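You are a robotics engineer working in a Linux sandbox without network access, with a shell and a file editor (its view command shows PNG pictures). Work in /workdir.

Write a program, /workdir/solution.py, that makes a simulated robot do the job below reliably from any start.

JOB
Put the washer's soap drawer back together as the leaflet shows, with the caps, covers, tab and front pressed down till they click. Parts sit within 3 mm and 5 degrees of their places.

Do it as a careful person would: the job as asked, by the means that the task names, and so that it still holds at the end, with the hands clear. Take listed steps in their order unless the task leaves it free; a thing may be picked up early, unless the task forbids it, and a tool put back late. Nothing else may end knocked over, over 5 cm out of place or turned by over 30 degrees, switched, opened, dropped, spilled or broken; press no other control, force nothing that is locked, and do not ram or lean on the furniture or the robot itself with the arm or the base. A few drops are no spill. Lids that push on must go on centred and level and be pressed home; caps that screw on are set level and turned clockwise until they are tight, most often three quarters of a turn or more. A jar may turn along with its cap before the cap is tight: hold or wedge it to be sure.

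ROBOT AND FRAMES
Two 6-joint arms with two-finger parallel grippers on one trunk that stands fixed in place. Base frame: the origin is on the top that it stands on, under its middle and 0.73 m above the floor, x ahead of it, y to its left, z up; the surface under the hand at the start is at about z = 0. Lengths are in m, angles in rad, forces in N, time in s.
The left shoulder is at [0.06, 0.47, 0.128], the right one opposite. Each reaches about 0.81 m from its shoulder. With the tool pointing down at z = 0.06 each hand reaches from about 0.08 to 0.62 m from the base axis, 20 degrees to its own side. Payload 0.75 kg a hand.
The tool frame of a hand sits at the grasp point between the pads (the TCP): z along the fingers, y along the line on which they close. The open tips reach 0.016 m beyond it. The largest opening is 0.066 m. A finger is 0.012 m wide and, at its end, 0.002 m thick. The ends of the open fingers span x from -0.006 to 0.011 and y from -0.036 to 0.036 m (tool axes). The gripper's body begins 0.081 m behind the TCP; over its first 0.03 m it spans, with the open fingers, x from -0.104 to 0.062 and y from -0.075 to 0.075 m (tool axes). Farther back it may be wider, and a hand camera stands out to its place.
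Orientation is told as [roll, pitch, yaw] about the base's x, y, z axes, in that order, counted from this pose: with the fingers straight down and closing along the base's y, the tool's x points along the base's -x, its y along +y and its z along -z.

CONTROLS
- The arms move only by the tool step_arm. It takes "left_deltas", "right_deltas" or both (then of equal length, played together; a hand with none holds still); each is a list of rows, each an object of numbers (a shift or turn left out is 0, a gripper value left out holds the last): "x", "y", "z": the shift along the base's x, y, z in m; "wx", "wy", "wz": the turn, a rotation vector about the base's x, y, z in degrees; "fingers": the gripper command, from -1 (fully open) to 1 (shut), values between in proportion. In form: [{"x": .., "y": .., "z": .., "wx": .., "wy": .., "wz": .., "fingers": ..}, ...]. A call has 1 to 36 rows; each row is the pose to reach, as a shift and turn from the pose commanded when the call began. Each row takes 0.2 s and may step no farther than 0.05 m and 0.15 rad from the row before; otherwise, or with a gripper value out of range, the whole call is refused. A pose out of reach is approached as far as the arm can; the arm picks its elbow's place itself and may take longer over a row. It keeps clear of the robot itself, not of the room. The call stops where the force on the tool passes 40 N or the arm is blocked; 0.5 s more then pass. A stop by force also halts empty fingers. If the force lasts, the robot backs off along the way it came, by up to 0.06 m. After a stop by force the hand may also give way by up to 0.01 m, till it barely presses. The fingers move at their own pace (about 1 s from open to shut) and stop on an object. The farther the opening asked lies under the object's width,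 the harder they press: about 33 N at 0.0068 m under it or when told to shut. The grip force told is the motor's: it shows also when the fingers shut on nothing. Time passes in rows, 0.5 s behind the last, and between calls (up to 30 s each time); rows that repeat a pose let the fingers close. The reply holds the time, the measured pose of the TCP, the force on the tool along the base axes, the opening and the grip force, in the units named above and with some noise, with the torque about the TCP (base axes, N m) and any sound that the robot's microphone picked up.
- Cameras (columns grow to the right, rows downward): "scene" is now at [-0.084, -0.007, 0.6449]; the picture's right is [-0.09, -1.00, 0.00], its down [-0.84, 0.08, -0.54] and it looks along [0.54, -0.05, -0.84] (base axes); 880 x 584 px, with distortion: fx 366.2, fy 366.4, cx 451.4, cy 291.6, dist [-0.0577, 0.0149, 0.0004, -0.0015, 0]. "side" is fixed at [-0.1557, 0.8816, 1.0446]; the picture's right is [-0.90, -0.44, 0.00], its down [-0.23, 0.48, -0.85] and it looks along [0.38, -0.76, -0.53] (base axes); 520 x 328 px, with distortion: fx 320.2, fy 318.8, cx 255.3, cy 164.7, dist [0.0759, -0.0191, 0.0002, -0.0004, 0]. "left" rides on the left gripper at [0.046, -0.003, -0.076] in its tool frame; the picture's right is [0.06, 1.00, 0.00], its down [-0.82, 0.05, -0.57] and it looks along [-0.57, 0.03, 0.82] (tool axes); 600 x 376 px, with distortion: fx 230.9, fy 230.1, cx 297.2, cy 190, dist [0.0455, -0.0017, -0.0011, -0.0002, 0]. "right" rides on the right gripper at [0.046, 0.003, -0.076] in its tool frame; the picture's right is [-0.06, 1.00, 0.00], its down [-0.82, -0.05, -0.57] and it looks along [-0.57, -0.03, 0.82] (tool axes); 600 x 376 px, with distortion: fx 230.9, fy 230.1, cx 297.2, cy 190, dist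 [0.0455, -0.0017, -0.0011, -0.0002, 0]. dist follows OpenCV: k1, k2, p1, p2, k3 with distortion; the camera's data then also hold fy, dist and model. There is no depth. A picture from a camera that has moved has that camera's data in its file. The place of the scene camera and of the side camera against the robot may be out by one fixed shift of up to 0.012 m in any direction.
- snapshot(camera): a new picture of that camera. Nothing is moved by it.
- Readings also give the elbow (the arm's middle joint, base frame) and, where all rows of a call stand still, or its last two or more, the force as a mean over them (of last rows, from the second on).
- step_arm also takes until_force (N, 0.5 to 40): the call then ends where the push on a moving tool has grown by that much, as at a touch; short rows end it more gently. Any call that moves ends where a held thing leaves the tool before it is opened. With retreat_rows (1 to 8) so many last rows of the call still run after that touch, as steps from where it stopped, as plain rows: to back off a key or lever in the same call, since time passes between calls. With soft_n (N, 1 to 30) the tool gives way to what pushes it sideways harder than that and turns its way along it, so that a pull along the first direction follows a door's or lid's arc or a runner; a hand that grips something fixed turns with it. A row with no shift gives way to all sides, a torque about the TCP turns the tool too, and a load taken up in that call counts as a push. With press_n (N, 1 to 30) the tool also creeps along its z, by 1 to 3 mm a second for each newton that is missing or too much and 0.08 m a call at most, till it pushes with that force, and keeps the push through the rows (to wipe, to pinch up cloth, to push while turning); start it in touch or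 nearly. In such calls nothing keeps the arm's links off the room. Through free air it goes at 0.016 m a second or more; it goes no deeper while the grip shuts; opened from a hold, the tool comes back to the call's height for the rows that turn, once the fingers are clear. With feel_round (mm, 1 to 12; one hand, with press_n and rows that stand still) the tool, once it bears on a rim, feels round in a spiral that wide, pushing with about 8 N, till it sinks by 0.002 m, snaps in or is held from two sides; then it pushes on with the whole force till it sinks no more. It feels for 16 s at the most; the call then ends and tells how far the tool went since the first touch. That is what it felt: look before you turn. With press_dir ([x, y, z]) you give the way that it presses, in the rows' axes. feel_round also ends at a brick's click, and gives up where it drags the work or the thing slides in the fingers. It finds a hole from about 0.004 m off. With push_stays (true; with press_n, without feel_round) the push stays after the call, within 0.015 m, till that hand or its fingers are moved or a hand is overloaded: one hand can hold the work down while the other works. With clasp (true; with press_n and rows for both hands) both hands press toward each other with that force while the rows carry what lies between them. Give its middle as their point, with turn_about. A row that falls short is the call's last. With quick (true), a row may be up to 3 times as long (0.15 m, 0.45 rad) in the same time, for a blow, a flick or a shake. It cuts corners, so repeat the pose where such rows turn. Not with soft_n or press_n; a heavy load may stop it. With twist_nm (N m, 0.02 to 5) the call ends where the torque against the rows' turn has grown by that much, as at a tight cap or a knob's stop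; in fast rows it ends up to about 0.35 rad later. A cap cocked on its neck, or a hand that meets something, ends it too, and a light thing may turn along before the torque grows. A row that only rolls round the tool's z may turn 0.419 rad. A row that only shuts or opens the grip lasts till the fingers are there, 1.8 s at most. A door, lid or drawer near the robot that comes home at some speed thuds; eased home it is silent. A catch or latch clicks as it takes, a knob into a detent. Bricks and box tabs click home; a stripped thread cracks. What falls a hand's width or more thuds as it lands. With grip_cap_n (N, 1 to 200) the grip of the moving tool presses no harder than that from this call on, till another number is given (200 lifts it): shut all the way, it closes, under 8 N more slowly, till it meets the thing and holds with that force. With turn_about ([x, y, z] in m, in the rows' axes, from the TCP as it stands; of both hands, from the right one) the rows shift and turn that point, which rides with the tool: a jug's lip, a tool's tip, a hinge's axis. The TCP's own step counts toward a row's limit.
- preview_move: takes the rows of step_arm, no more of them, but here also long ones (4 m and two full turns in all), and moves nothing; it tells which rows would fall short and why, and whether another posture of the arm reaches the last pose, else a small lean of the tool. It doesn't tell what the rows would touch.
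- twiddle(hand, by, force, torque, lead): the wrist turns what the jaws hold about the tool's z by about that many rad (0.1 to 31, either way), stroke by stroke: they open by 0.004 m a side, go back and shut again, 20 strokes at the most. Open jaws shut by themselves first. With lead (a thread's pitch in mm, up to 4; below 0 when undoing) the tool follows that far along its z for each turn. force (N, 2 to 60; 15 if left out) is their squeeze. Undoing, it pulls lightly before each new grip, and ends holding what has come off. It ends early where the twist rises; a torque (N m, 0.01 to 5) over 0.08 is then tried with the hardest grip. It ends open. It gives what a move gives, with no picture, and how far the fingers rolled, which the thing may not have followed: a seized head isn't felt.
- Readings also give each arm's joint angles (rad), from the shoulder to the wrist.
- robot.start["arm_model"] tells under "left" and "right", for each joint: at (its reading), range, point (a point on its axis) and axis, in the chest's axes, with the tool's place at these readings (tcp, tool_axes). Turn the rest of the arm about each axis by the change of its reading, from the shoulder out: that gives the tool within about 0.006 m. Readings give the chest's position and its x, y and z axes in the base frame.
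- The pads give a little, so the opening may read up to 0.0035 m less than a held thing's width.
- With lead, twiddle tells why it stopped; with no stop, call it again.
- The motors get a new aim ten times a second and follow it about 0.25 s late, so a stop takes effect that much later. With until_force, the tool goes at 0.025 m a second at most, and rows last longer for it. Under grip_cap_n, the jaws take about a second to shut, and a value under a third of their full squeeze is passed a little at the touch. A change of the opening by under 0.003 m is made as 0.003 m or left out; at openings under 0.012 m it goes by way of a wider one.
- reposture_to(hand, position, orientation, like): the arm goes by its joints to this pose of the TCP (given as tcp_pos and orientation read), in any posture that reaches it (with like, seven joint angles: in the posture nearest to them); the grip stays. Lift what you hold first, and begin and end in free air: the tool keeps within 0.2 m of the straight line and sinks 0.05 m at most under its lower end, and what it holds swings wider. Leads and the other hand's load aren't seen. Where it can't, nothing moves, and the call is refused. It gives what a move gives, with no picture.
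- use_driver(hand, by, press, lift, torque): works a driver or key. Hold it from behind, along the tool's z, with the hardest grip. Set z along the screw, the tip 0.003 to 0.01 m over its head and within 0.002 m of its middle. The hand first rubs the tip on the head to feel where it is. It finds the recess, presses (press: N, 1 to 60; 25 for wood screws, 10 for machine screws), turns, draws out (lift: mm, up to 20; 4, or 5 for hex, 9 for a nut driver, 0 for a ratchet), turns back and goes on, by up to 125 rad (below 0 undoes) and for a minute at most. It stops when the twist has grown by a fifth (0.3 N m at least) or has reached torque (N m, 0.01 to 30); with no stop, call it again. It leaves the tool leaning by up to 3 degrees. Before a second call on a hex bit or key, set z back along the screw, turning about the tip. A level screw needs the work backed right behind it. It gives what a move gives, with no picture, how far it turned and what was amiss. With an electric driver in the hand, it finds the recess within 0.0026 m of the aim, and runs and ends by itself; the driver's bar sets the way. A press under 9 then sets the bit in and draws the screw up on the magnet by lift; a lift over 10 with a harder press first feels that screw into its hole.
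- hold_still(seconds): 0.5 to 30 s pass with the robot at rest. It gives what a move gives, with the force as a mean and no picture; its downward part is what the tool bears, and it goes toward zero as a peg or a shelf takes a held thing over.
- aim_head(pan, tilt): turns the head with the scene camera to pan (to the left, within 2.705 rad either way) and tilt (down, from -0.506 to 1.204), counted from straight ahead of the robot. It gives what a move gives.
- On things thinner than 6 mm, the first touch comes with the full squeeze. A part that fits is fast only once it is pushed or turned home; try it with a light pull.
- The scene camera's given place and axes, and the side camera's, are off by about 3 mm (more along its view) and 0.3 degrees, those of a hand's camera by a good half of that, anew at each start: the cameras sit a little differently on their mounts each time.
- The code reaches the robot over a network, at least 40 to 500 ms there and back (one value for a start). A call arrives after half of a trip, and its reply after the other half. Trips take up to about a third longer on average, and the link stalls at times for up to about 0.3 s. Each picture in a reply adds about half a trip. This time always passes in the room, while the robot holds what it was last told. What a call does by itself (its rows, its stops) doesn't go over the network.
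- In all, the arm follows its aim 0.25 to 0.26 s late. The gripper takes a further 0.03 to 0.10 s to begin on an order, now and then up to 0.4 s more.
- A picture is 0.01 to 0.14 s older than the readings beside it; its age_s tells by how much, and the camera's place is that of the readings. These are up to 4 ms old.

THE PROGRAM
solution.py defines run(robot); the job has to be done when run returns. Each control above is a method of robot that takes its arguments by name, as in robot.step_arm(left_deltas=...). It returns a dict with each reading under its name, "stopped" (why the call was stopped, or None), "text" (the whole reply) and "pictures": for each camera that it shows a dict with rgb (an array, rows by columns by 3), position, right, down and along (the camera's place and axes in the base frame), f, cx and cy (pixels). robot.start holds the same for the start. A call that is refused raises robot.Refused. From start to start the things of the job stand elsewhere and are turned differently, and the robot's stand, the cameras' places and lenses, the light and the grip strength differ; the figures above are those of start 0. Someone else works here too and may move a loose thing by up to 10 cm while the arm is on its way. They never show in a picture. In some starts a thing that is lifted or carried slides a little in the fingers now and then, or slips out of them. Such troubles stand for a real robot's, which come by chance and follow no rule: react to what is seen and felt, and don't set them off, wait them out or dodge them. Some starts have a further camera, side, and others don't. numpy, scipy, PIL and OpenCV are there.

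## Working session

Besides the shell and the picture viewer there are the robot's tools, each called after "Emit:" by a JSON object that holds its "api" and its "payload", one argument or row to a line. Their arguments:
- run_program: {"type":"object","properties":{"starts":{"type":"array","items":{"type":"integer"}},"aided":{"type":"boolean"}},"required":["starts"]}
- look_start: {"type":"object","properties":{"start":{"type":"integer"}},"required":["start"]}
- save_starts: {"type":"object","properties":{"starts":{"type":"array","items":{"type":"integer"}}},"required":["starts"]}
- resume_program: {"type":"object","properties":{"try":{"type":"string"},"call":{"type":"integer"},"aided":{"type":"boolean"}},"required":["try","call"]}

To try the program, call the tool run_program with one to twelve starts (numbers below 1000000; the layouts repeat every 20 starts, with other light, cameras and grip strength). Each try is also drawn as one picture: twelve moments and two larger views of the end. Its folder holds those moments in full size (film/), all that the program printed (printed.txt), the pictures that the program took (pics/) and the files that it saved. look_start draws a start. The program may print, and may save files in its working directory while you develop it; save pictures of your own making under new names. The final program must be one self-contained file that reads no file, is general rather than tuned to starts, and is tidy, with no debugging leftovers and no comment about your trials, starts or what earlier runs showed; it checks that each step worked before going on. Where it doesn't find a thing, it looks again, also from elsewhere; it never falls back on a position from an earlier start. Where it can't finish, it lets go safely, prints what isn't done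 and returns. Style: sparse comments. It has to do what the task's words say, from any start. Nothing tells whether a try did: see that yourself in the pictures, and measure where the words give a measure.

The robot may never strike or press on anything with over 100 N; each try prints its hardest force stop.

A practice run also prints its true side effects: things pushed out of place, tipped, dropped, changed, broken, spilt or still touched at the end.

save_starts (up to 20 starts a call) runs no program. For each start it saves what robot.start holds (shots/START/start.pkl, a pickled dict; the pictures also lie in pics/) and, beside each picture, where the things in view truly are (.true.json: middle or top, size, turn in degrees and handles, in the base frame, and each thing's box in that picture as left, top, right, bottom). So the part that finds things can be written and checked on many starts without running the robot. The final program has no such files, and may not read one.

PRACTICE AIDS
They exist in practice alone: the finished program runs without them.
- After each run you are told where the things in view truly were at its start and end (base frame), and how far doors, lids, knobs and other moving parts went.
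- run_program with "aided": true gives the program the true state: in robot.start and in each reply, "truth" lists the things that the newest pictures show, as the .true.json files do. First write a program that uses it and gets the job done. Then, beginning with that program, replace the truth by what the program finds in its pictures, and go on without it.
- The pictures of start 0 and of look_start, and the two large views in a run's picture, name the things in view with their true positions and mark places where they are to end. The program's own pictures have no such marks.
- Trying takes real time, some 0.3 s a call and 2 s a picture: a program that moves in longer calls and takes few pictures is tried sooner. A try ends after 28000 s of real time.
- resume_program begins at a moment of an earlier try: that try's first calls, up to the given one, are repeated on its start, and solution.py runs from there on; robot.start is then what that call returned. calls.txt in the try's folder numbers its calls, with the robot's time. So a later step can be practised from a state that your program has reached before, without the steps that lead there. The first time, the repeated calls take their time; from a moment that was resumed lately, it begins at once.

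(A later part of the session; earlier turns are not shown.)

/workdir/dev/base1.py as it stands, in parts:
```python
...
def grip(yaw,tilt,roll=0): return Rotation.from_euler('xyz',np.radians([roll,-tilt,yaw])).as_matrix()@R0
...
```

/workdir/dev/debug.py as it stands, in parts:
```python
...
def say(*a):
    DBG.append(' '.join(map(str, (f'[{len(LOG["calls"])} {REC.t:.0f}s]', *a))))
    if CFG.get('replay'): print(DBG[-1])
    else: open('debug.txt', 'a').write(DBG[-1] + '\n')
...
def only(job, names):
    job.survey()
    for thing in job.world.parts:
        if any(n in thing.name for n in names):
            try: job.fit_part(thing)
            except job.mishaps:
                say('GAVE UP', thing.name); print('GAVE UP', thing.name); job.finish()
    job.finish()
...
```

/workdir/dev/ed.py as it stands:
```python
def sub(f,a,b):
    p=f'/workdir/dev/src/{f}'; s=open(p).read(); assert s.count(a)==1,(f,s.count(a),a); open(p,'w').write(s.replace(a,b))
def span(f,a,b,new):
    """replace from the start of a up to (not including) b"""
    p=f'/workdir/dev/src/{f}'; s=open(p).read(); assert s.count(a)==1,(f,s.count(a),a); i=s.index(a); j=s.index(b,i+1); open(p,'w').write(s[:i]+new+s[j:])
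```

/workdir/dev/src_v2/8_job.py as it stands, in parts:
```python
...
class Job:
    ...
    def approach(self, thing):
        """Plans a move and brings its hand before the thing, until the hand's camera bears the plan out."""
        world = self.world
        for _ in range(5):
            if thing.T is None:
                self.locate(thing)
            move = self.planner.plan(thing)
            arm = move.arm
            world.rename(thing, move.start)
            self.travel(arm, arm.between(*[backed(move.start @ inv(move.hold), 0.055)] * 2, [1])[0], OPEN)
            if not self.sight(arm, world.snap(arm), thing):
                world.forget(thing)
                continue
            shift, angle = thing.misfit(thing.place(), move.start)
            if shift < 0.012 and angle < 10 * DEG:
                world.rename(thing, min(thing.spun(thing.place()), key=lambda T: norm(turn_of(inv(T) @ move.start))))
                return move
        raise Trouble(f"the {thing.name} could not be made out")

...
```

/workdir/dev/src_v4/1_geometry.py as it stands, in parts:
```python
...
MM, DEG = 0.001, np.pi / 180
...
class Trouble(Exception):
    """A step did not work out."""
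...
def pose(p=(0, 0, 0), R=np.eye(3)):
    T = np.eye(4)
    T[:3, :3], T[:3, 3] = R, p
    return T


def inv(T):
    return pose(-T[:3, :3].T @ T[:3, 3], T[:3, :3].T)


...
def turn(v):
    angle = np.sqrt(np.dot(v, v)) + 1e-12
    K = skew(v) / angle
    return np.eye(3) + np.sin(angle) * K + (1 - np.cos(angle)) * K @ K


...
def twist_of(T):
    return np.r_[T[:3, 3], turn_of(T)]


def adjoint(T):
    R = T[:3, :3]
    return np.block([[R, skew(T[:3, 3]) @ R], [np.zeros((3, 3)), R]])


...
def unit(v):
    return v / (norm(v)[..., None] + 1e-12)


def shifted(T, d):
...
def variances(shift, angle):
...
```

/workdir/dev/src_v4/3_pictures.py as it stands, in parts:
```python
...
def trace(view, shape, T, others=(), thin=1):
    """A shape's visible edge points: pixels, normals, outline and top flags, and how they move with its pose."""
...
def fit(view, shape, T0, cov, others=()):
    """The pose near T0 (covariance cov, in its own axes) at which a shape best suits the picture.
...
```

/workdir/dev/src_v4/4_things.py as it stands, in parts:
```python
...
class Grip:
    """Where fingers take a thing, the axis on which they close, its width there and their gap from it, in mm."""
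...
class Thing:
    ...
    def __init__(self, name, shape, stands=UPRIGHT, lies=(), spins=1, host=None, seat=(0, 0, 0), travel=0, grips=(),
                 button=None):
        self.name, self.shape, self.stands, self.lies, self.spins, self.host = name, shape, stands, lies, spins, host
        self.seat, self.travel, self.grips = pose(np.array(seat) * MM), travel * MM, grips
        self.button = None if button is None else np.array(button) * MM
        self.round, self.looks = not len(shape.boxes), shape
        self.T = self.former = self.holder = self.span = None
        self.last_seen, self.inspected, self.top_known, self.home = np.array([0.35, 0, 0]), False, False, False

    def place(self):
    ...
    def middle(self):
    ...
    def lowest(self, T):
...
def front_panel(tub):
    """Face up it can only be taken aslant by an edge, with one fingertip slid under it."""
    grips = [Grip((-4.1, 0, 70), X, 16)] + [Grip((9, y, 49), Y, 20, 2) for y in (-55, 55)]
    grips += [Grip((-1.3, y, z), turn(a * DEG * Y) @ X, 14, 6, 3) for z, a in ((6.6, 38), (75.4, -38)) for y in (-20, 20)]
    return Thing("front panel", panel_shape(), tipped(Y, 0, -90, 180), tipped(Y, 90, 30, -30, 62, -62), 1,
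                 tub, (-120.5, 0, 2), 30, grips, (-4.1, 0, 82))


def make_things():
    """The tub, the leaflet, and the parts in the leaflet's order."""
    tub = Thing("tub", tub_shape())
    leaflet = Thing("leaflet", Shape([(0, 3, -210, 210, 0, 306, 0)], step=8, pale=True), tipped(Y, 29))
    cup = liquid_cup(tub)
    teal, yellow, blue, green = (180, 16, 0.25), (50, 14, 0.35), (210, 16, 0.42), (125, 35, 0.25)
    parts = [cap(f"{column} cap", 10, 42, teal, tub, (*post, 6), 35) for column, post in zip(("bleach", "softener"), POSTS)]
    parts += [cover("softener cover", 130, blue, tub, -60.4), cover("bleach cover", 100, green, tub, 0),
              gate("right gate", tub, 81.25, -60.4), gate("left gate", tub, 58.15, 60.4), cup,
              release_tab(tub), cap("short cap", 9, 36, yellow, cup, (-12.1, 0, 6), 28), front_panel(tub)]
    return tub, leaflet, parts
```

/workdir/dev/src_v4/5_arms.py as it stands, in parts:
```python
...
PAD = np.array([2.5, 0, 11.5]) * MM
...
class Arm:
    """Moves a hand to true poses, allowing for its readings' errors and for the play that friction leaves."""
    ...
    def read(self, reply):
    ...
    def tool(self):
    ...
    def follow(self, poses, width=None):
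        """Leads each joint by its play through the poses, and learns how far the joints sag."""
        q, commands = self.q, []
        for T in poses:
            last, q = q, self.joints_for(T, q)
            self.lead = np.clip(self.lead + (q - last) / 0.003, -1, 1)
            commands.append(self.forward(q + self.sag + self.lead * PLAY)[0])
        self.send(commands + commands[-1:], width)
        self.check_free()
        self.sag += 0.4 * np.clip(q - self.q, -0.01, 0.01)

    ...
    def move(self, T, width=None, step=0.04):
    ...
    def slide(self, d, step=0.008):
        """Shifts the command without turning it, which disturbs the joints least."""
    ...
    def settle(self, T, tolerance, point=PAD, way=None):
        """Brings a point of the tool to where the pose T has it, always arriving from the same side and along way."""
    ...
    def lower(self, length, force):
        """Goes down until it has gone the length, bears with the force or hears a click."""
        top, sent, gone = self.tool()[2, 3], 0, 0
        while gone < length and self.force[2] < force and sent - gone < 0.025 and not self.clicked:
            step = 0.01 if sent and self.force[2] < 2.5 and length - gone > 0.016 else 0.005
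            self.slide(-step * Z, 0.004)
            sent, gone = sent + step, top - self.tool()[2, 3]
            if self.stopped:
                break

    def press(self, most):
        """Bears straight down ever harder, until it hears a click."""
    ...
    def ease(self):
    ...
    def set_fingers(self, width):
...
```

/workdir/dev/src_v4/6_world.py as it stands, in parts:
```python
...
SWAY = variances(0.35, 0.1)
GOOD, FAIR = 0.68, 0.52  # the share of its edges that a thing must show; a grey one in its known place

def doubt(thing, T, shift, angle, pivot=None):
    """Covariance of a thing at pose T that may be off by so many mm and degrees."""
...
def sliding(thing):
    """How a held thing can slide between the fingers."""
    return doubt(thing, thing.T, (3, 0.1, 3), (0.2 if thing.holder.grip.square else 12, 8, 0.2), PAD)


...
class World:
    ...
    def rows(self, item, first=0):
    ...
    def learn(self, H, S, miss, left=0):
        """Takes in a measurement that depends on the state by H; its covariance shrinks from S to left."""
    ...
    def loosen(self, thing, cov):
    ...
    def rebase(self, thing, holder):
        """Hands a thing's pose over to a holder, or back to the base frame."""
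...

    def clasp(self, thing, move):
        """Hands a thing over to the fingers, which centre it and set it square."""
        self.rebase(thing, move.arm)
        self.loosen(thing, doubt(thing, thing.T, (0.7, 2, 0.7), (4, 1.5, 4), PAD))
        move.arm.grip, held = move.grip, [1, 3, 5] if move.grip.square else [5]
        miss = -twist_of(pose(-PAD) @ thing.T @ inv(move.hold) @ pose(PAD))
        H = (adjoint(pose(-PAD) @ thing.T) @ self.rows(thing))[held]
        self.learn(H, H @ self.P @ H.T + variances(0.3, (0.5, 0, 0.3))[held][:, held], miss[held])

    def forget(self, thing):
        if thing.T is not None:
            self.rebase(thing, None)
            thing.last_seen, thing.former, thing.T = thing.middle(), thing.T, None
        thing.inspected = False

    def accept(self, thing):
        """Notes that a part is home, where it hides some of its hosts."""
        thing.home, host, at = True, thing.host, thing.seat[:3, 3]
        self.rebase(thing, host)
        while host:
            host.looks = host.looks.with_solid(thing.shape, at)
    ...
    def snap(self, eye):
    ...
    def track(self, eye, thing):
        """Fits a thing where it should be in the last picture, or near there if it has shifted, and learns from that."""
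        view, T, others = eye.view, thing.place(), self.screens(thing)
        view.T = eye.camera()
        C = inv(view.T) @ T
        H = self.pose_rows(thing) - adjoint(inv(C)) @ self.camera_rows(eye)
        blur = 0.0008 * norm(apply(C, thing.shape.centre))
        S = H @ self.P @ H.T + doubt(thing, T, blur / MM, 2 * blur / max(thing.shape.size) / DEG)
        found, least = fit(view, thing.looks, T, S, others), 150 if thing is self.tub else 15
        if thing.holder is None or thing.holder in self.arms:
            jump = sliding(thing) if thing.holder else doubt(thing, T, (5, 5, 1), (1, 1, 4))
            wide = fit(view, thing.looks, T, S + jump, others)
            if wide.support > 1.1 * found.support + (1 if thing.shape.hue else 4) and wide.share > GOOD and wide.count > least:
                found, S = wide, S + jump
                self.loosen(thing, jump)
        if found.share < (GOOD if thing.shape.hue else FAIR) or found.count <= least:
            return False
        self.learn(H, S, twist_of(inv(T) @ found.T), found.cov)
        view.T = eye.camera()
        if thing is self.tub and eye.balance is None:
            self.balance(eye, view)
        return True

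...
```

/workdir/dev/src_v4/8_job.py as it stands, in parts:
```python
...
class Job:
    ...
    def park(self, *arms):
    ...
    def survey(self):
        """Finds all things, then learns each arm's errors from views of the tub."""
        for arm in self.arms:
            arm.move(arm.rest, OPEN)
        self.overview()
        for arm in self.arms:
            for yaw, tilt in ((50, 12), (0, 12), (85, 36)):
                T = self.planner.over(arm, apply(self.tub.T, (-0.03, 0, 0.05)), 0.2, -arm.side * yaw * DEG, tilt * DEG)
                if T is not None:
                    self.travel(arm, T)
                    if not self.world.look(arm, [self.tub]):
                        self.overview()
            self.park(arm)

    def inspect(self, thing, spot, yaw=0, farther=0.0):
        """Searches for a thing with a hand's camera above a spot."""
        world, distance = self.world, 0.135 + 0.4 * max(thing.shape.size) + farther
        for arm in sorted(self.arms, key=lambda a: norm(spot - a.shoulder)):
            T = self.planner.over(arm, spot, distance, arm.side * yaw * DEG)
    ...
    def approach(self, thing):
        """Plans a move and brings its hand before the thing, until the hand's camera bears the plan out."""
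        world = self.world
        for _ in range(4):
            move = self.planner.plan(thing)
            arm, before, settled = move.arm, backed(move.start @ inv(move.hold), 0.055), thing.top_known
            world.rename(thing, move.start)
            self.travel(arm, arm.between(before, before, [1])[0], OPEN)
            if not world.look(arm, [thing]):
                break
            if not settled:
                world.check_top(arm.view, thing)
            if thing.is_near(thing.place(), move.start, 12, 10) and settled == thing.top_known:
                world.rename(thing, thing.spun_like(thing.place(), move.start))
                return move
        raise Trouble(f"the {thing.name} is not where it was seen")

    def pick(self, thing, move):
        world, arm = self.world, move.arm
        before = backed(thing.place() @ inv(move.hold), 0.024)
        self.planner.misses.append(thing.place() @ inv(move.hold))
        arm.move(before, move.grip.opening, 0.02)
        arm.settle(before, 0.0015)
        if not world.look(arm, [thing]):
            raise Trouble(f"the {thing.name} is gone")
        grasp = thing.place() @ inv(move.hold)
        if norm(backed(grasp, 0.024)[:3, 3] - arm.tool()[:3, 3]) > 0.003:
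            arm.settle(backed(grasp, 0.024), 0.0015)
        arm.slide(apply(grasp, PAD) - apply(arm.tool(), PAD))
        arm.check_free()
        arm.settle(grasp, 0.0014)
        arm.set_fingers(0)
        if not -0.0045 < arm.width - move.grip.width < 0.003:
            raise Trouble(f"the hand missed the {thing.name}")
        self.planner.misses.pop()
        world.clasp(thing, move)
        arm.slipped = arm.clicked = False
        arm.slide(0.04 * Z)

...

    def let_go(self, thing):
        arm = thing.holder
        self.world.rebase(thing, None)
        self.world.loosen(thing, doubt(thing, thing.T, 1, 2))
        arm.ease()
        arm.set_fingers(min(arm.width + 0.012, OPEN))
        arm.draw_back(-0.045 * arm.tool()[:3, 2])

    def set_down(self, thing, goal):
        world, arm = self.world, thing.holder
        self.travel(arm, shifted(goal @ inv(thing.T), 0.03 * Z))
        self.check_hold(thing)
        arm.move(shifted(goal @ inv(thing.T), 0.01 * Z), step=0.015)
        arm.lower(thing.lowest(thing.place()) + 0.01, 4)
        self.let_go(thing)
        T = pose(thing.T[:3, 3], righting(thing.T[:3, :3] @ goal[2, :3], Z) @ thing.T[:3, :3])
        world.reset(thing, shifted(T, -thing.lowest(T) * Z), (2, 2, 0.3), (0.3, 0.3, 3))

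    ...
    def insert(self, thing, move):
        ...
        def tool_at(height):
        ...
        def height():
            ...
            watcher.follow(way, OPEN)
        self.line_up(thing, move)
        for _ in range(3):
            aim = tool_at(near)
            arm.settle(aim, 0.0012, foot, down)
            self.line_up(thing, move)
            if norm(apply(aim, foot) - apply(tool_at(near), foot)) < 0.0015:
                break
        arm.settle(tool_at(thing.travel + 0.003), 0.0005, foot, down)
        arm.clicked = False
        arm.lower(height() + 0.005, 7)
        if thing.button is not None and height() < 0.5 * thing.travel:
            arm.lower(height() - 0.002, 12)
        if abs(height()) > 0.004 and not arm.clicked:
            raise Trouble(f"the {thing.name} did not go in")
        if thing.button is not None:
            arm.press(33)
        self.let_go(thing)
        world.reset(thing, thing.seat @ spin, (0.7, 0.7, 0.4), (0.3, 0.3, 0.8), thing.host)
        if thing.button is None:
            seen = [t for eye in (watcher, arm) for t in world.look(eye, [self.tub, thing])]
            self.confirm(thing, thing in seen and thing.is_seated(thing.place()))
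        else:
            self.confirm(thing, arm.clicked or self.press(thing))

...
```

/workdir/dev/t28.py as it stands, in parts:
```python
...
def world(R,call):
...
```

View /workdir/v/ov.png

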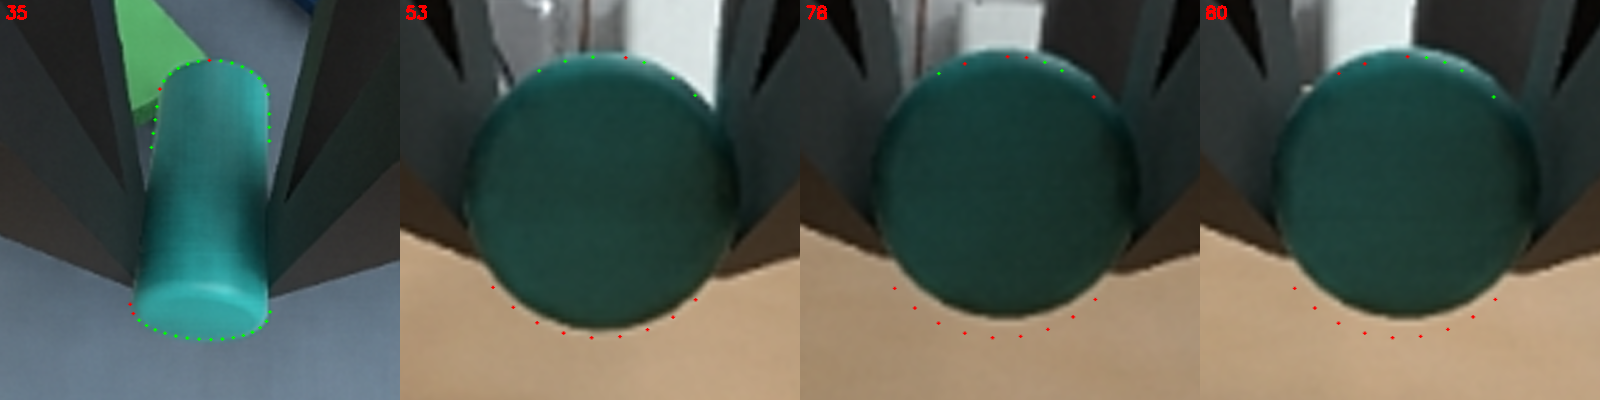

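```bash
cd /workdir/dev; cat > /tmp/e.py <<'EOF'
exec(open('ed.py').read())
sub('4_things.py',"grips += [Grip((-1.3, y, z), turn(a * DEG * Y) @ X, 14, 6, 3) for z, a in ((6.6, 38), (75.4, -38)) for y in (-20, 20)]",
 "grips += [Grip((-7.9, y, 41 + 27.3 * end), unit(X + end * Z), 34, 6, 3) for end in (-1, 1) for y in (-25, 25)]")
sub('4_things.py',"(180, 16, 0.25)","(176, 21, 0.25)")
sub('5_arms.py',"self.lead = np.clip(self.lead + (q - last) / 0.003, -1, 1)","self.lead = np.clip(self.lead + np.clip((q - last) / 0.003, -0.6, 0.6), -1, 1)")
sub('6_world.py',"GOOD, FAIR = 0.68, 0.52  # the share of its edges that a thing must show; a grey one in its known place",
 "GOOD, FAIR = 0.68, 0.52  # the share of its edges that a thing must show: anywhere, and in its known place")
sub('6_world.py',"""        found, least = fit(view, thing.looks, T, S, others), 150 if thing is self.tub else 15
""","""        found, least = fit(view, thing.looks, T, S, others), 150 if thing is self.tub else 15
        fair, ahead = (FAIR - 0.06, 1) if thing.shape.hue else (FAIR, 4)
""")
sub('6_world.py',"""            if wide.support > 1.1 * found.support + (1 if thing.shape.hue else 4) and wide.share > GOOD and wide.count > least:""",
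"""            if wide.support > 1.1 * found.support + ahead and wide.share > fair + 0.15 and wide.count > least:""")
sub('6_world.py',"if found.share < (GOOD if thing.shape.hue else FAIR) or found.count <= least:","if found.share < fair or found.count <= least:")
span('6_world.py',"    def clasp(self, thing, move):","    def forget(",'''    def clasp(self, thing, move):
        """Hands a thing over to the fingers, which centre it and set it square."""
        self.rebase(thing, move.arm)
        self.loosen(thing, doubt(thing, thing.T, (0.7, 2, 0.7), (4, 1.5, 4), PAD))
        move.arm.grip, held = move.grip, [1, 3, 5]
        miss = -twist_of(pose(-PAD) @ thing.T @ inv(move.hold) @ pose(PAD))
        H = (adjoint(pose(-PAD) @ thing.T) @ self.rows(thing))[held]
        self.learn(H, H @ self.P @ H.T + variances(0.3, (0.5, 0, 0.3))[held][:, held], miss[held])

    def wedge(self, thing, move):
        """Notes how a scooped thing has tipped about its edge on the lower finger; the opening tells how far."""
        arm = move.arm
        side, tipping = -np.sign(arm.tool()[2, 1]), np.interp(arm.width, (0.014, 0.019, 0.032), (45, 25, 0)) * DEG
        edge = np.array([0, side * arm.width / 2, 0.005])
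        thing.T = pose(edge, turn(-side * tipping * X)) @ pose((0, -side * 0.0165, -0.005)) @ move.hold
        thing.holder, arm.held, arm.grip = arm, thing, move.grip
        self.P[thing.span], self.P[:, thing.span] = 0, 0
        self.loosen(thing, doubt(thing, thing.T, (3, 1, 3), (8, 4, 1), edge))

''')
sub('6_world.py',"(0.2 if thing.holder.grip.square else 12, 8, 0.2)","(0.2 if thing.holder.grip.square else 8, 8, 0.2)")
sub('8_job.py',"""            self.park(arm)

    def inspect""","""            self.park(arm)
        for thing in self.world.parts:
            if not thing.shape.hue and thing.T is not None and thing.T[2, 2] < 0.99:
                self.inspect(thing, thing.middle())

    def inspect""")
sub('8_job.py',"""                return move
        raise Trouble(f"the {thing.name} is not where it was seen")""","""                return move
        self.planner.misses.append(move.start @ inv(move.hold))
        raise Trouble(f"the {thing.name} is not where it was seen")""")
span('8_job.py',"        arm.set_fingers(0)\n        if not -0.0045","    def let_go(",'''        if move.grip.square:
            arm.set_fingers(0)
            if not -0.0045 < arm.width - move.grip.width < 0.003:
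                raise Trouble(f"the hand missed the {thing.name}")
            world.clasp(thing, move)
            arm.slipped = False
            arm.slide(0.04 * Z)
        else:
            self.scoop(thing, move)
        self.planner.misses.pop()

    def scoop(self, thing, move):
        """Slides the lower fingertip along the table under a thing's edge, grips it and lifts it."""
        arm = move.arm
        arm.lower(0.008, 3)
        arm.ease()
        arm.slide(0.011 * unit(arm.tool()[:3, 2] * (1, 1, 0)), 0.003)
        arm.set_fingers(0)
        arm.slipped = False
        arm.slide(0.09 * Z, 0.006)
        if arm.width < 0.012:
            raise Trouble(f"the hand missed the {thing.name}")
        self.world.wedge(thing, move)

    def check_hold(self, thing):
        """Looks how a thing sits in the fingers, as it may have slid; false if it shows that it sits otherwise."""
        arm = thing.holder
        if arm.slipped or arm.width < 0.005:
            raise Trouble(f"the {thing.name} has slipped out")
        view = self.world.snap(arm)
        if len(trace(view, thing.shape, thing.place())[0]) < 22:
            return True
        for _ in range(3):
            if self.world.track(arm, thing):
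                return True
            self.world.loosen(thing, 1.5 * sliding(thing))
        return False

''')
sub('8_job.py',"""        arm.settle(tool_at(thing.travel + 0.003), 0.0005, foot, down)
        arm.clicked = False
        arm.lower(height() + 0.005, 7)
        if thing.button is not None and height() < 0.5 * thing.travel:
            arm.lower(height() - 0.002, 12)
        if abs(height()) > 0.004 and not arm.clicked:
            raise Trouble(f"the {thing.name} did not go in")
        if thing.button is not None:
            arm.press(33)
""","""        aside = min(thing.tries // 2, 2) * 0.0005 * turn(2.4 * thing.tries * Z) @ X
        thing.tries += 1
        arm.settle(shifted(tool_at(thing.travel + 0.003), aside), 0.0005, foot, down)
        arm.clicked, stiff = False, thing.button is not None and not thing.round
        arm.lower(height() + 0.005, 7)
        if stiff and height() < 0.5 * thing.travel:
            arm.lower(height() - 0.002, 12)
        if height() > max(0.004, 0.25 * thing.travel) and not arm.clicked:
            raise Trouble(f"the {thing.name} did not go in")
        if stiff:
            arm.press(33)
""")
sub('4_things.py',"self.last_seen, self.inspected, self.top_known, self.home = np.array([0.35, 0, 0]), False, False, False",
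 "self.last_seen, self.tries = np.array([0.35, 0, 0]), 0\n        self.inspected = self.top_known = self.home = False")
sub('5_arms.py','''        top, sent, gone = self.tool()[2, 3], 0, 0
''','''        top, sent, gone, self.clicked = self.tool()[2, 3], 0, 0, False
''') if 0 else None
sub('8_job.py',"""        arm.lower(thing.lowest(thing.place()) + 0.01, 4)""","""        arm.clicked = False
        arm.lower(thing.lowest(thing.place()) + 0.01, 4)""")
sub('8_job.py',"""        arm = move.arm
        arm.lower(0.008, 3)""","""        arm = move.arm
        arm.clicked = False
        arm.lower(0.008, 3)""")
EOF
python3 /tmp/e.py; python3 t30.py
```

```text
0.00015000000000067217 [0.   0.   0.04] [0.03 0.2  0.08]
[-4.1  0.  70. ] [1. 0. 0.] 108
[  9. -55.  49.] [0. 1. 0.] 18
[ 9. 55. 49.] [0. 1. 0.] 18
[ -7.9 -25.   13.7] [ 0.71  0.   -0.71] 33
[-7.9 25.  13.7] [ 0.71  0.   -0.71] 33
[ -7.9 -25.   68.3] [0.71 0.   0.71] 35
[-7.9 25.  68.3] [0.71 0.   0.71] 35
[ -7.9 -25.   13.7] lean 45.13940019715008 head [88.34 16.09] low 1.8472711889711315 True True
[ -7.9 -25.   13.7] lean 46.23875609310139 head [85.01 20.85] low 1.3648915018049552 True True
[ -7.9 -25.   13.7] lean 48.35885673222533 head [81.65 24.9 ] low 0.9520991311651807 True True
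[ -7.9 -25.   13.7] lean 51.36636821171285 head [78.21 28.16] low -9.786157260907931 False True
[ -7.9 -25.   13.7] lean 55.10590090306159 head [74.67 30.63] low -23.53159770169278 False True
[ -7.9 -25.   13.7] lean 59.4260479286695 head [71.   32.35] low -37.44542801456151 False True
[ -7.9 -25.   13.7] lean 59.4260479286695 head [109.   -12.36] low -14.35913872968279 False False
[ -7.9 -25.   13.7] lean 55.10590090306159 head [105.33  -9.02] low -3.997131626159615 False False
[ -7.9 -25.   13.7] lean 51.36636821171285 head [101.79  -4.86] low 0.6169286110347671 False False
[ -7.9 -25.   13.7] lean 48.35885673222533 head [98.35  0.  ] low 0.95209913118997 False False
[ -7.9 -25.   13.7] lean 46.23875609310139 head [94.99  5.33] low 1.364891501820436 False False
[ -7.9 -25.   13.7] lean 45.13940019715008 head [91.66 10.81] low 1.847271188976412 False False
[ -7.9 -25.   13.7] lean 45.13940019715008 head [-88.34   9.89] low 1.8472711889780982 False False
[ -7.9 -25.   13.7] lean 46.23875609310139 head [-85.01   4.41] low 1.364891501825522 False False
[ -7.9 -25.   13.7] lean 48.35885673222533 head [-81.65  -0.86] low 0.9520991311983557 True True
[ -7.9 -25.   13.7] lean 51.36636821171285 head [-78.21  -5.62] low -9.786157260863723 False True
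[ -7.9 -25.   13.7] lean 55.10590090306159 head [-74.67  -9.64] low -23.53159770163961 False True
[ -7.9 -25.   13.7] lean 59.4260479286695 head [-71.   -12.84] low -37.44542801450178 False True
[ -7.9 -25.   13.7] lean 59.4260479286695 head [-109.     32.11] low -14.359138729742524 False False
[ -7.9 -25.   13.7] lean 55.10590090306159 head [-105.33   30.26] low -3.997131626212791 False False
[ -7.9 -25.   13.7] lean 51.36636821171285 head [-101.79   27.67] low 0.6169286109905594 False False
[ -7.9 -25.   13.7] lean 48.35885673222533 head [-98.35  24.27] low 0.9520991311567951 False False
[ -7.9 -25.   13.7] lean 46.23875609310139 head [-94.99  20.09] low 1.364891501799869 False False
[ -7.9 -25.   13.7] lean 45.13940019715008 head [-91.66  15.22] low 1.8472711889694453 False False
[-7.9 25.  13.7] lean 45.13940019715008 head [88.34 24.4 ] low 1.8472711889780982 True True
[-7.9 25.  13.7] lean 46.23875609310139 head [85.01 28.56] low 1.364891501825522 True True
[-7.9 25.  13.7] lean 48.35885673222533 head [81.65 31.99] low 0.9520991311983557 True True
[-7.9 25.  13.7] lean 51.36636821171285 head [78.21 34.66] low -9.786157260863723 False True
[-7.9 25.  13.7] lean 55.10590090306159 head [74.67 36.6 ] low -23.53159770163961 False True
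[-7.9 25.  13.7] lean 59.4260479286695 head [71.   37.89] low -37.44542801450178 False True
[-7.9 25.  13.7] lean 59.4260479286695 head [109.    -4.19] low -14.359138729742524 False False
[-7.9 25.  13.7] lean 55.10590090306159 head [105.33  -0.4 ] low -3.997131626212791 False False
[-7.9 25.  13.7] lean 51.36636821171285 head [101.79   4.11] low 0.6169286109905594 False False
[-7.9 25.  13.7] lean 48.35885673222533 head [98.35  9.15] low 0.9520991311567951 False False
[-7.9 25.  13.7] lean 46.23875609310139 head [94.99 14.43] low 1.364891501799869 False False
[-7.9 25.  13.7] lean 45.13940019715008 head [91.66 19.62] low 1.8472711889694453 False False
[-7.9 25.  13.7] lean 45.13940019715008 head [-88.34  18.76] low 1.8472711889711315 False False
[-7.9 25.  13.7] lean 46.23875609310139 head [-85.01  13.53] low 1.3648915018049552 False False
[-7.9 25.  13.7] lean 48.35885673222533 head [-81.65   8.27] low 0.9520991311651807 False True
[-7.9 25.  13.7] lean 51.36636821171285 head [-78.21   3.3 ] low -9.786157260907931 False True
[-7.9 25.  13.7] lean 55.10590090306159 head [-74.67  -1.1 ] low -23.53159770169278 False True
[-7.9 25.  13.7] lean 59.4260479286695 head [-71.    -4.76] low -37.44542801456151 False True
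[-7.9 25.  13.7] lean 59.4260479286695 head [-109.     37.72] low -14.35913872968279 False False
[-7.9 25.  13.7] lean 55.10590090306159 head [-105.33   36.32] low -3.997131626159615 False False
[-7.9 25.  13.7] lean 51.36636821171285 head [-101.79   34.26] low 0.6169286110347671 False False
[-7.9 25.  13.7] lean 48.35885673222533 head [-98.35  31.46] low 0.95209913118997 False False
[-7.9 25.  13.7] lean 46.23875609310139 head [-94.99  27.91] low 1.364891501820436 False False
[-7.9 25.  13.7] lean 45.13940019715008 head [-91.66  23.63] low 1.847271188976412 False False
plan [[-0.71  0.71 -0.    0.17]
 [ 0.71  0.71  0.   -0.02]
 [ 0.    0.   -1.    0.08]
 [ 0.    0.    0.    1.  ]]
```

```bash
cd /workdir; f(){ echo "== $1"; awk -F'[][ ]' -v a=$2 -v b=$3 '$2>=a && $2<=b' runs/$1/debug.txt | grep -v "tub ok" | cut -c1-170; }; f 014_start26 235 244 | grep -v "track scene"; f 014_start29 208 217 | grep -v "track scene"; grep -h "left the tool" runs/01[0-4]*/debug.txt | cut -c1-100; grep -c JUMP runs/014*/debug.txt | tr '\n' ' '; grep -H "JUMP" runs/014*/debug.txt | grep -v scene | cut -c10-190 | head -50
```

```text
== 014_start26
[235 413s]     slide left [ -0.3  -0.1 -24.7] F [ 0.6 -1.5  1. ] w 24.4 tcp [409.  227.4  37.5]
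[235 413s]     settle left 0 miss [0.1 0.5 0.4] 0.3deg F [ 0.6 -1.5  1. ] w 24.4 tcp [409.  227.4  37.5]
[236 415s]     fingers left 0 -> 10.8
[237 416s]     slide left [ 0.  0. 40.] F [-0.2  0.5 -2.7] w 10.8 at [391.5 231.4  48.3] up 1.00 yaw -1
[238 416s]   track left bleach cover ok 88/1.00/13 88/1.00/13  at [391.6 231.2  48.2] up 1.00 yaw -1 err [-4.4  1.2  0.2]
[238 416s] PLAN bleach cover left table held cost 0 pick yaw -1 lean 2; goal yaw -45 lean 0 cpu 34
[238 416s] SET_DOWN bleach cover
[239 422s]   ROBOT ['stopped in row 20 (left hand): the held thing left the tool; the commanded pose is now the measured one']
[239 422s] TROUBLE the left hand was stopped on its way
[239 422s] OVERVIEW
[240 427s]     move left 22 miss [ 4.1 -2.7  6.9] 0.6deg F [-2.4 -0.7 -1.3] w 0.0 tcp [334.1 467.3 196.9]
[241 427s]   find ok scene bleach cover 289/1.00/57/1.0 289/1.00/56/1.0 289/1.00/56/1.0 289/0.99/47/1.0 cpu 35
[241 427s] INSPECT bleach cover
[242 432s]     move right 19 miss [-2.1  0.7 -5.7] 0.8deg F [0.2 1.  1.9] w 65.5 tcp [149.2 -14.5  99.5]
[243 432s]   track right bleach cover ok 227/1.00/43 227/1.00/43  at [163.1 -11.2  12.9] up 1.00 yaw -48 err [-3.9  0.8 -0.1]
[243 432s]   find ok right bleach cover 227/1.00/43/1.0 227/1.00/42/1.0 227/1.00/41/1.0 227/1.00/40/1.0 cpu 37
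[243 432s] PLAN bleach cover right seat  cost 0 pick yaw -48 lean 1; goal yaw 1 lean 0 cpu 37
[244 437s]     move right 10 miss [-0.4  0.8 -3.4] 0.9deg F [0.  0.6 0.4] w 65.5 tcp [169.8 -19.9  80. ]
== 014_start29
[208 365s]     slide left [ -0.6   0.  -25. ] F [ 0.5 -0.2  1.4] w 24.1 tcp [415.1 228.6  37.4]
[208 365s]     settle left 0 miss [0.5 0.3 0.5] 0.4deg F [ 0.5 -0.2  1.4] w 24.1 tcp [415.1 228.6  37.4]
[209 366s]     fingers left 0 -> 10.9
[210 368s]     slide left [ 0.  0. 40.] F [-1.   0.5 -1.4] w 10.9 at [398.2 231.6  47.6] up 1.00 yaw -0
[211 368s]   track left bleach cover ok 91/1.00/12 91/1.00/12  at [398.4 231.1  47.6] up 1.00 yaw -0 err [3.4 2.1 0.6]
[211 368s] PLAN bleach cover left table held cost 0 pick yaw -0 lean 2; goal yaw -45 lean 0 cpu 35
[211 368s] SET_DOWN bleach cover
[212 373s]   ROBOT ['stopped in row 20 (left hand): the held thing left the tool; the commanded pose is now the measured one']
[212 373s] TROUBLE the left hand was stopped on its way
[212 373s] OVERVIEW
[213 378s]     move left 22 miss [ 2.7 -2.8  7.3] 0.2deg F [-2.3 -0.9 -0.5] w 0.0 tcp [332.7 467.2 197.3]
[214 378s]   find ok scene bleach cover 251/1.00/45/1.0 251/1.00/45/1.0 251/1.00/43/1.0 251/0.99/35/1.0 cpu 36
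[214 378s] INSPECT bleach cover
[215 384s]     move right 19 miss [ 0.9  0.9 -3.2] 0.7deg F [0.5 0.1 0.8] w 66.1 tcp [156.4 -16.9 101.1]
[216 384s]   track right bleach cover ok 227/0.99/44 227/0.99/44  at [167.2 -15.4  13.2] up 1.00 yaw -45 err [3.2 0.6 0.2]
[216 384s]   find ok right bleach cover 227/1.00/43/1.0 227/1.00/42/1.0 227/1.00/42/1.0 227/1.00/40/1.0 cpu 38
[216 384s] PLAN bleach cover right seat  cost 0 pick yaw -45 lean 1; goal yaw 0 lean 0 cpu 39
[217 389s]     move right 9 miss [-0.3  0.9 -5. ] 0.9deg F [ 0.5  2.2 -0.5] w 66.1 tcp [174.5 -23.6  78.6]
[435 807s]   ROBOT ['stopped in row 7 (right hand): the held thing left the tool; the commanded pose
[586 1213s]   ROBOT ['stopped in row 9 (right hand): the held thing left the tool; the commanded pos
[354 674s]   ROBOT ['stopped in row 4 (right hand): the held thing left the tool; the commanded pose
[405 768s]   ROBOT ['stopped in row 6 (right hand): the held thing left the tool; the commanded pose
[633 1602s]   ROBOT ['stopped in row 4 (right hand): the held thing left the tool; the commanded pos
[703 1966s]   ROBOT ['stopped in row 3 (right hand): the held thing left the tool; the commanded pos
[239 422s]   ROBOT ['stopped in row 20 (left hand): the held thing left the tool; the commanded pose
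[212 373s]   ROBOT ['stopped in row 20 (left hand): the held thing left the tool; the commanded pose
runs/014_start20/debug.txt:5 runs/014_start21/debug.txt:5 runs/014_start23/debug.txt:6 runs/014_start25/debug.txt:9 runs/014_start26/debug.txt:8 runs/014_start28/debug.txt:10 runs/014_start29/debug.txt:7 runs/014_start30/debug.txt:5 runs/014_start31/debug.txt:8 runs/014_start33/debug.txt:9 runs/014_start35/debug.txt:7 runs/014_start39/debug.txt:7 start20/debug.txt:[128 279s]   track left softener cap ok 27/0.63/4 29/0.93/8 JUMP seat [-1.  -2.1 61.7] [-1.9  1.8 -0.6] err [-3.3 -0.7 -0.3]
start21/debug.txt:[59 142s]   track left bleach cap ok 29/0.66/5 29/0.97/7 JUMP seat [-0.7 -1.2 42.1] [-1.3  0.8  0.1] err [ 1.8 -0.7  0. ]
start23/debug.txt:[128 279s]   track left softener cap ok 30/0.27/3 30/0.93/7 JUMP seat [-0.4 -1.  62.7] [-0.4  0.1 -0.5] err [ 0.6 -2.2 -0.2]
start23/debug.txt:[154 329s]   track left tub ok 181/0.25/13 159/0.85/36 JUMP [379.6 -73.2  29.3] err [ 1.6 -3.2  0.3]
start23/debug.txt:[450 945s]   track right short cap ok 19/0.68/4 19/0.95/6 JUMP seat [-2.9 -0.6 55.6] [1.6 0.8 0.4] err [ 2.2 -2.7 -0.3]
start25/debug.txt:[130 249s]   track left softener cap ok 27/0.67/5 29/0.93/6 JUMP seat [ 0.8 -1.9 62.5] [-0.8  0.8 -0.3] err [-4.2 -1.1 -0.3]
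start25/debug.txt:[154 287s]   track left tub FAIL 133/0.28/10 112/0.85/24 JUMP [322.9 -68.2  29.1] err [-6.1  0.8  0.1]
start25/debug.txt:[234 453s]   track right bleach cover ok 157/0.77/24 156/0.92/27 JUMP at [166.1  60.3  14.8] up 1.00 yaw 46 err [-1.9 -0.7 -2.2]
start25/debug.txt:[411 756s]   track left release tab ok 62/0.63/10 61/0.85/12 JUMP seat [ 0.5  1.1 20. ] [-0.2 -1.   0.1] err [-1.  -2.3  1. ]
start26/debug.txt:[332 586s]   track left left gate ok 111/0.45/12 112/0.89/22 JUMP seat [-2.7  2.2 54.3] [-0.4  0.9  0.1] err [-1.4  2.5  0.7]
start26/debug.txt:[502 877s]   track left front panel ok 243/0.37/27 249/0.90/56 JUMP seat [-1.3 -1.7 55.1] [-0.4  0.6 -0.1] err [-2.1 -0.   1.1]
start26/debug.txt:[503 877s]   track right front panel ok 122/0.93/26 148/0.95/35 JUMP seat [-0.5  0.7 53.2] [ 0.3 -0.2 -0.1] err [-1.8  2.1 -0.9]
start28/debug.txt:[141 281s]   track left softener cap ok 29/0.76/6 28/0.93/7 JUMP seat [ 0.1 -0.8 61. ] [-1.7  1.7 -0.3] err [-0.6  1.   0.3]
start28/debug.txt:[515 935s]   track right front panel ok 140/0.41/15 143/0.72/28 JUMP at [ 509.1 -282.5   53.9] up 0.13 yaw -163 err [ 4.1  3.5 -5.1]
start28/debug.txt:[536 973s]   track right front panel ok 159/0.62/25 157/0.79/32 JUMP at [166.4 -16.9  62. ] up 1.00 yaw -43 err [2.4 1.1 0. ]
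start28/debug.txt:[544 988s]   track right front panel ok 183/0.77/36 221/0.79/44 JUMP at [164.8 -17.3  40.9] up 1.00 yaw -44 err [ 0.8 -0.3 -0.1]
start29/debug.txt:[130 239s]   track left softener cap ok 30/0.17/1 31/0.90/6 JUMP seat [-1.2 -2.8 59.3] [-0.4  0.3 -0.2] err [3.1 2.4 0.4]
start29/debug.txt:[457 798s]   track right front panel ok 186/0.77/39 222/0.85/51 JUMP at [ 450.  -326.4   47.7] up 1.00 yaw -0 err [10.   2.6 -1.3]
start30/debug.txt:[182 328s]   track left softener cover ok 294/0.02/6 301/0.89/57 JUMP seat [ 1.4 -1.6 12.1] [ 0.2 -2.6  0.4] err [ 1.3  1.7 -0.4]
start30/debug.txt:[396 694s]   track left release tab ok 60/0.60/9 61/0.79/13 JUMP seat [-0.2 -0.4 14.2] [-0.9  0.2 -0.2] err [ 1.5  2.3 -0.5]
start30/debug.txt:[472 828s]   track right front panel ok 165/0.79/34 196/0.84/45 JUMP at [ 446.2 -291.5   46.8] up 1.00 yaw -1 err [ 2.2  1.5 -2.2]
start31/debug.txt:[131 282s]   track left softener cap ok 30/0.37/4 31/0.97/8 JUMP seat [-0.5 -2.5 61.7] [-1.   0.8 -0.5] err [-2.3  2.9 -0.1]
start31/debug.txt:[496 1024s]   track right front panel ok 183/0.66/34 215/0.81/51 JUMP at [ 436.4 -311.4   47.1] up 1.00 yaw 2 err [ 1.4  2.6 -1.9]
start31/debug.txt:[512 1057s]   track left front panel ok 241/0.68/45 241/0.93/59 JUMP seat [-1.   1.9 38.8] [1.6 0.5 0.2] err [-0.3  1.8  0.5]
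start33/debug.txt:[424 804s]   track left tub FAIL 95/0.17/6 94/0.94/25 JUMP [373.7 -63.6  29.1] err [-2.3  3.4  0.1]
start33/debug.txt:[437 825s]   track left softener cover ok 78/0.00/1 83/1.00/18 JUMP at [161.6  57.7  38.5] up 1.00 yaw -1 err [-0.4 -0.3  1.5]
start33/debug.txt:[458 864s]   track right tub ok 202/0.23/17 191/0.89/46 JUMP [373.5 -66.7  27.5] err [-2.5  0.3 -1.5]
start33/debug.txt:[759 1376s]   track right front panel ok 183/0.79/42 218/0.84/56 JUMP at [ 442.8 -327.2   43.7] up 1.00 yaw -1 err [-0.2  1.8 -5.3]
start35/debug.txt:[112 238s]   track left tub ok 1253/0.72/246 1259/0.83/293 JUMP [377.9 -71.5  29.1] err [-0.1 -1.5  0.1]
start35/debug.txt:[116 244s]   track left softener cap ok 27/0.70/5 27/0.96/6 JUMP seat [-0.5 -1.6 42.5] [-1.3  1.3 -0.1] err [-1.2 -2.1  0.7]
start35/debug.txt:[145 299s]   track left tub ok 162/0.37/19 152/0.86/36 JUMP [379.6 -74.3  29.8] err [ 0.6 -3.3  0.8]
start39/debug.txt:[159 330s]   track left softener cover ok 78/0.00/1 85/1.00/18 JUMP at [168.6 -15.4  34.8] up 1.00 yaw -45 err [-3.4  1.6 -1.2]
start39/debug.txt:[237 490s]   track left bleach cover ok 249/0.83/37 252/0.94/50 JUMP seat [ 1.3 -0.9 13.8] [ 0.3 -1.3 -0.2] err [-3.7  3.6 -0.8]
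start39/debug.txt:[480 972s]   track right front panel ok 169/0.86/41 199/0.85/51 JUMP at [ 440.5 -326.6   45. ] up 1.00 yaw 2 err [-1.5  4.4 -4. ]
```

```bash
cd /workdir/dev; python3 - <<'EOF'
exec(open('ed.py').read())
sub('4_things.py',"unit(X + end * Z), 34, 6, 3) for end in (-1, 1) for y in (-25, 25)]","unit(X + end * Z), 34, 6 + abs(y) / 25, 3) for end in (-1, 1)\n              for y in (0, -25, 25)]")
EOF
cat > drop.py <<'EOF'
# dev: let parts fall at a random point of a carry
DROP = dict(names=set(), rng=None)
_follow = Arm.follow
def follow(arm, poses, width=None):
    t = arm.held
    if t and t.name in DROP['names'] and len(poses) > 8 and DROP['rng'].random() < 0.7:
        DROP['names'].discard(t.name)
        _follow(arm, poses[:int(len(poses) * DROP['rng'].uniform(0.2, 1.05))], width)
        say('NOTE DROP', t.name, t.middle() * 1000)
        arm.set_fingers(arm.width + 0.008); arm.set_fingers(0); arm.slipped = True
        raise Trouble('dropped')
    _follow(arm, poses, width)
Arm.follow = follow
def with_drops(job, k=4):
    DROP['rng'] = rng = np.random.default_rng(int(abs(job.arms[0].q.sum()) * 1e7) % 2 ** 31)
    DROP['names'] = set(rng.choice([t.name for t in job.world.parts], k, replace=False))
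    only(job, ['cap', 'cover', 'gate', 'cup', 'tab', 'panel'])
EOF
cat > x30.py <<'EOF'
def main(job):
    T = REC.truth
    if any('panel' in t['name'] and t['centre'][2] < 0.02 for t in T) or not any('panel' in t['name'] for t in T): only(job, ['gate', 'cup', 'tab', 'panel'])
    elif any('long' in t['name'] and t['centre'][2] < 0.022 for t in T): only(job, ['bleach cap', 'softener cap'])
    else: with_drops(job)
EOF
./build.sh drop.py x30.py; python3 - <<'EOF'
import json,glob
for s in (0,4,13,19,2,7):
    for f in glob.glob(f'/workdir/shots/{s}/**/*.true.json',recursive=True):
        d=json.load(open(f)); d=d if isinstance(d,list) else d.get('things',d)
        print(s,f.split('/')[-1],[(t['name'][:12],t['centre'][2]) for t in d if 'panel' in t['name'] or 'long' in t['name']])
EOF
```

```text
1747 ../solution.py
0 000_side.true.json [('long siphon ', 0.029), ('long siphon ', 0.029), ('drawer front', 0.013)]
0 000_scene.true.json [('long siphon ', 0.029), ('long siphon ', 0.029), ('drawer front', 0.013)]
0 000_right.true.json [('long siphon ', 0.029), ('long siphon ', 0.029), ('drawer front', 0.013)]
0 000_left.true.json [('long siphon ', 0.029), ('long siphon ', 0.029), ('drawer front', 0.013)]
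4 000_side.true.json [('long siphon ', 0.018), ('long siphon ', 0.029), ('drawer front', 0.049)]
4 000_scene.true.json [('long siphon ', 0.018), ('long siphon ', 0.029), ('drawer front', 0.049)]
4 000_right.true.json [('long siphon ', 0.018), ('long siphon ', 0.029), ('drawer front', 0.049)]
4 000_left.true.json [('long siphon ', 0.018), ('long siphon ', 0.029), ('drawer front', 0.049)]
13 000_side.true.json [('long siphon ', 0.018), ('long siphon ', 0.029), ('drawer front', 0.049)]
13 000_scene.true.json [('long siphon ', 0.018), ('long siphon ', 0.029), ('drawer front', 0.049)]
13 000_right.true.json [('long siphon ', 0.018), ('long siphon ', 0.029), ('drawer front', 0.049)]
13 000_left.true.json [('long siphon ', 0.018), ('long siphon ', 0.029), ('drawer front', 0.049)]
19 000_side.true.json [('long siphon ', 0.018), ('long siphon ', 0.029), ('drawer front', 0.049)]
19 000_scene.true.json [('long siphon ', 0.018), ('long siphon ', 0.029), ('drawer front', 0.049)]
19 000_right.true.json [('long siphon ', 0.018), ('long siphon ', 0.029), ('drawer front', 0.049)]
19 000_left.true.json [('long siphon ', 0.018), ('long siphon ', 0.029), ('drawer front', 0.049)]
2 000_side.true.json [('long siphon ', 0.029), ('long siphon ', 0.029), ('drawer front', 0.049)]
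2 000_scene.true.json [('long siphon ', 0.029), ('long siphon ', 0.029), ('drawer front', 0.049)]
2 000_right.true.json [('long siphon ', 0.029), ('long siphon ', 0.029), ('drawer front', 0.049)]
2 000_left.true.json [('long siphon ', 0.029), ('long siphon ', 0.029), ('drawer front', 0.049)]
7 000_side.true.json [('long siphon ', 0.029), ('long siphon ', 0.029), ('drawer front', 0.049)]
7 000_scene.true.json [('long siphon ', 0.029), ('long siphon ', 0.029), ('drawer front', 0.049)]
7 000_right.true.json [('long siphon ', 0.029), ('long siphon ', 0.029), ('drawer front', 0.049)]
7 000_left.true.json [('long siphon ', 0.029), ('long siphon ', 0.029), ('drawer front', 0.049)]
```

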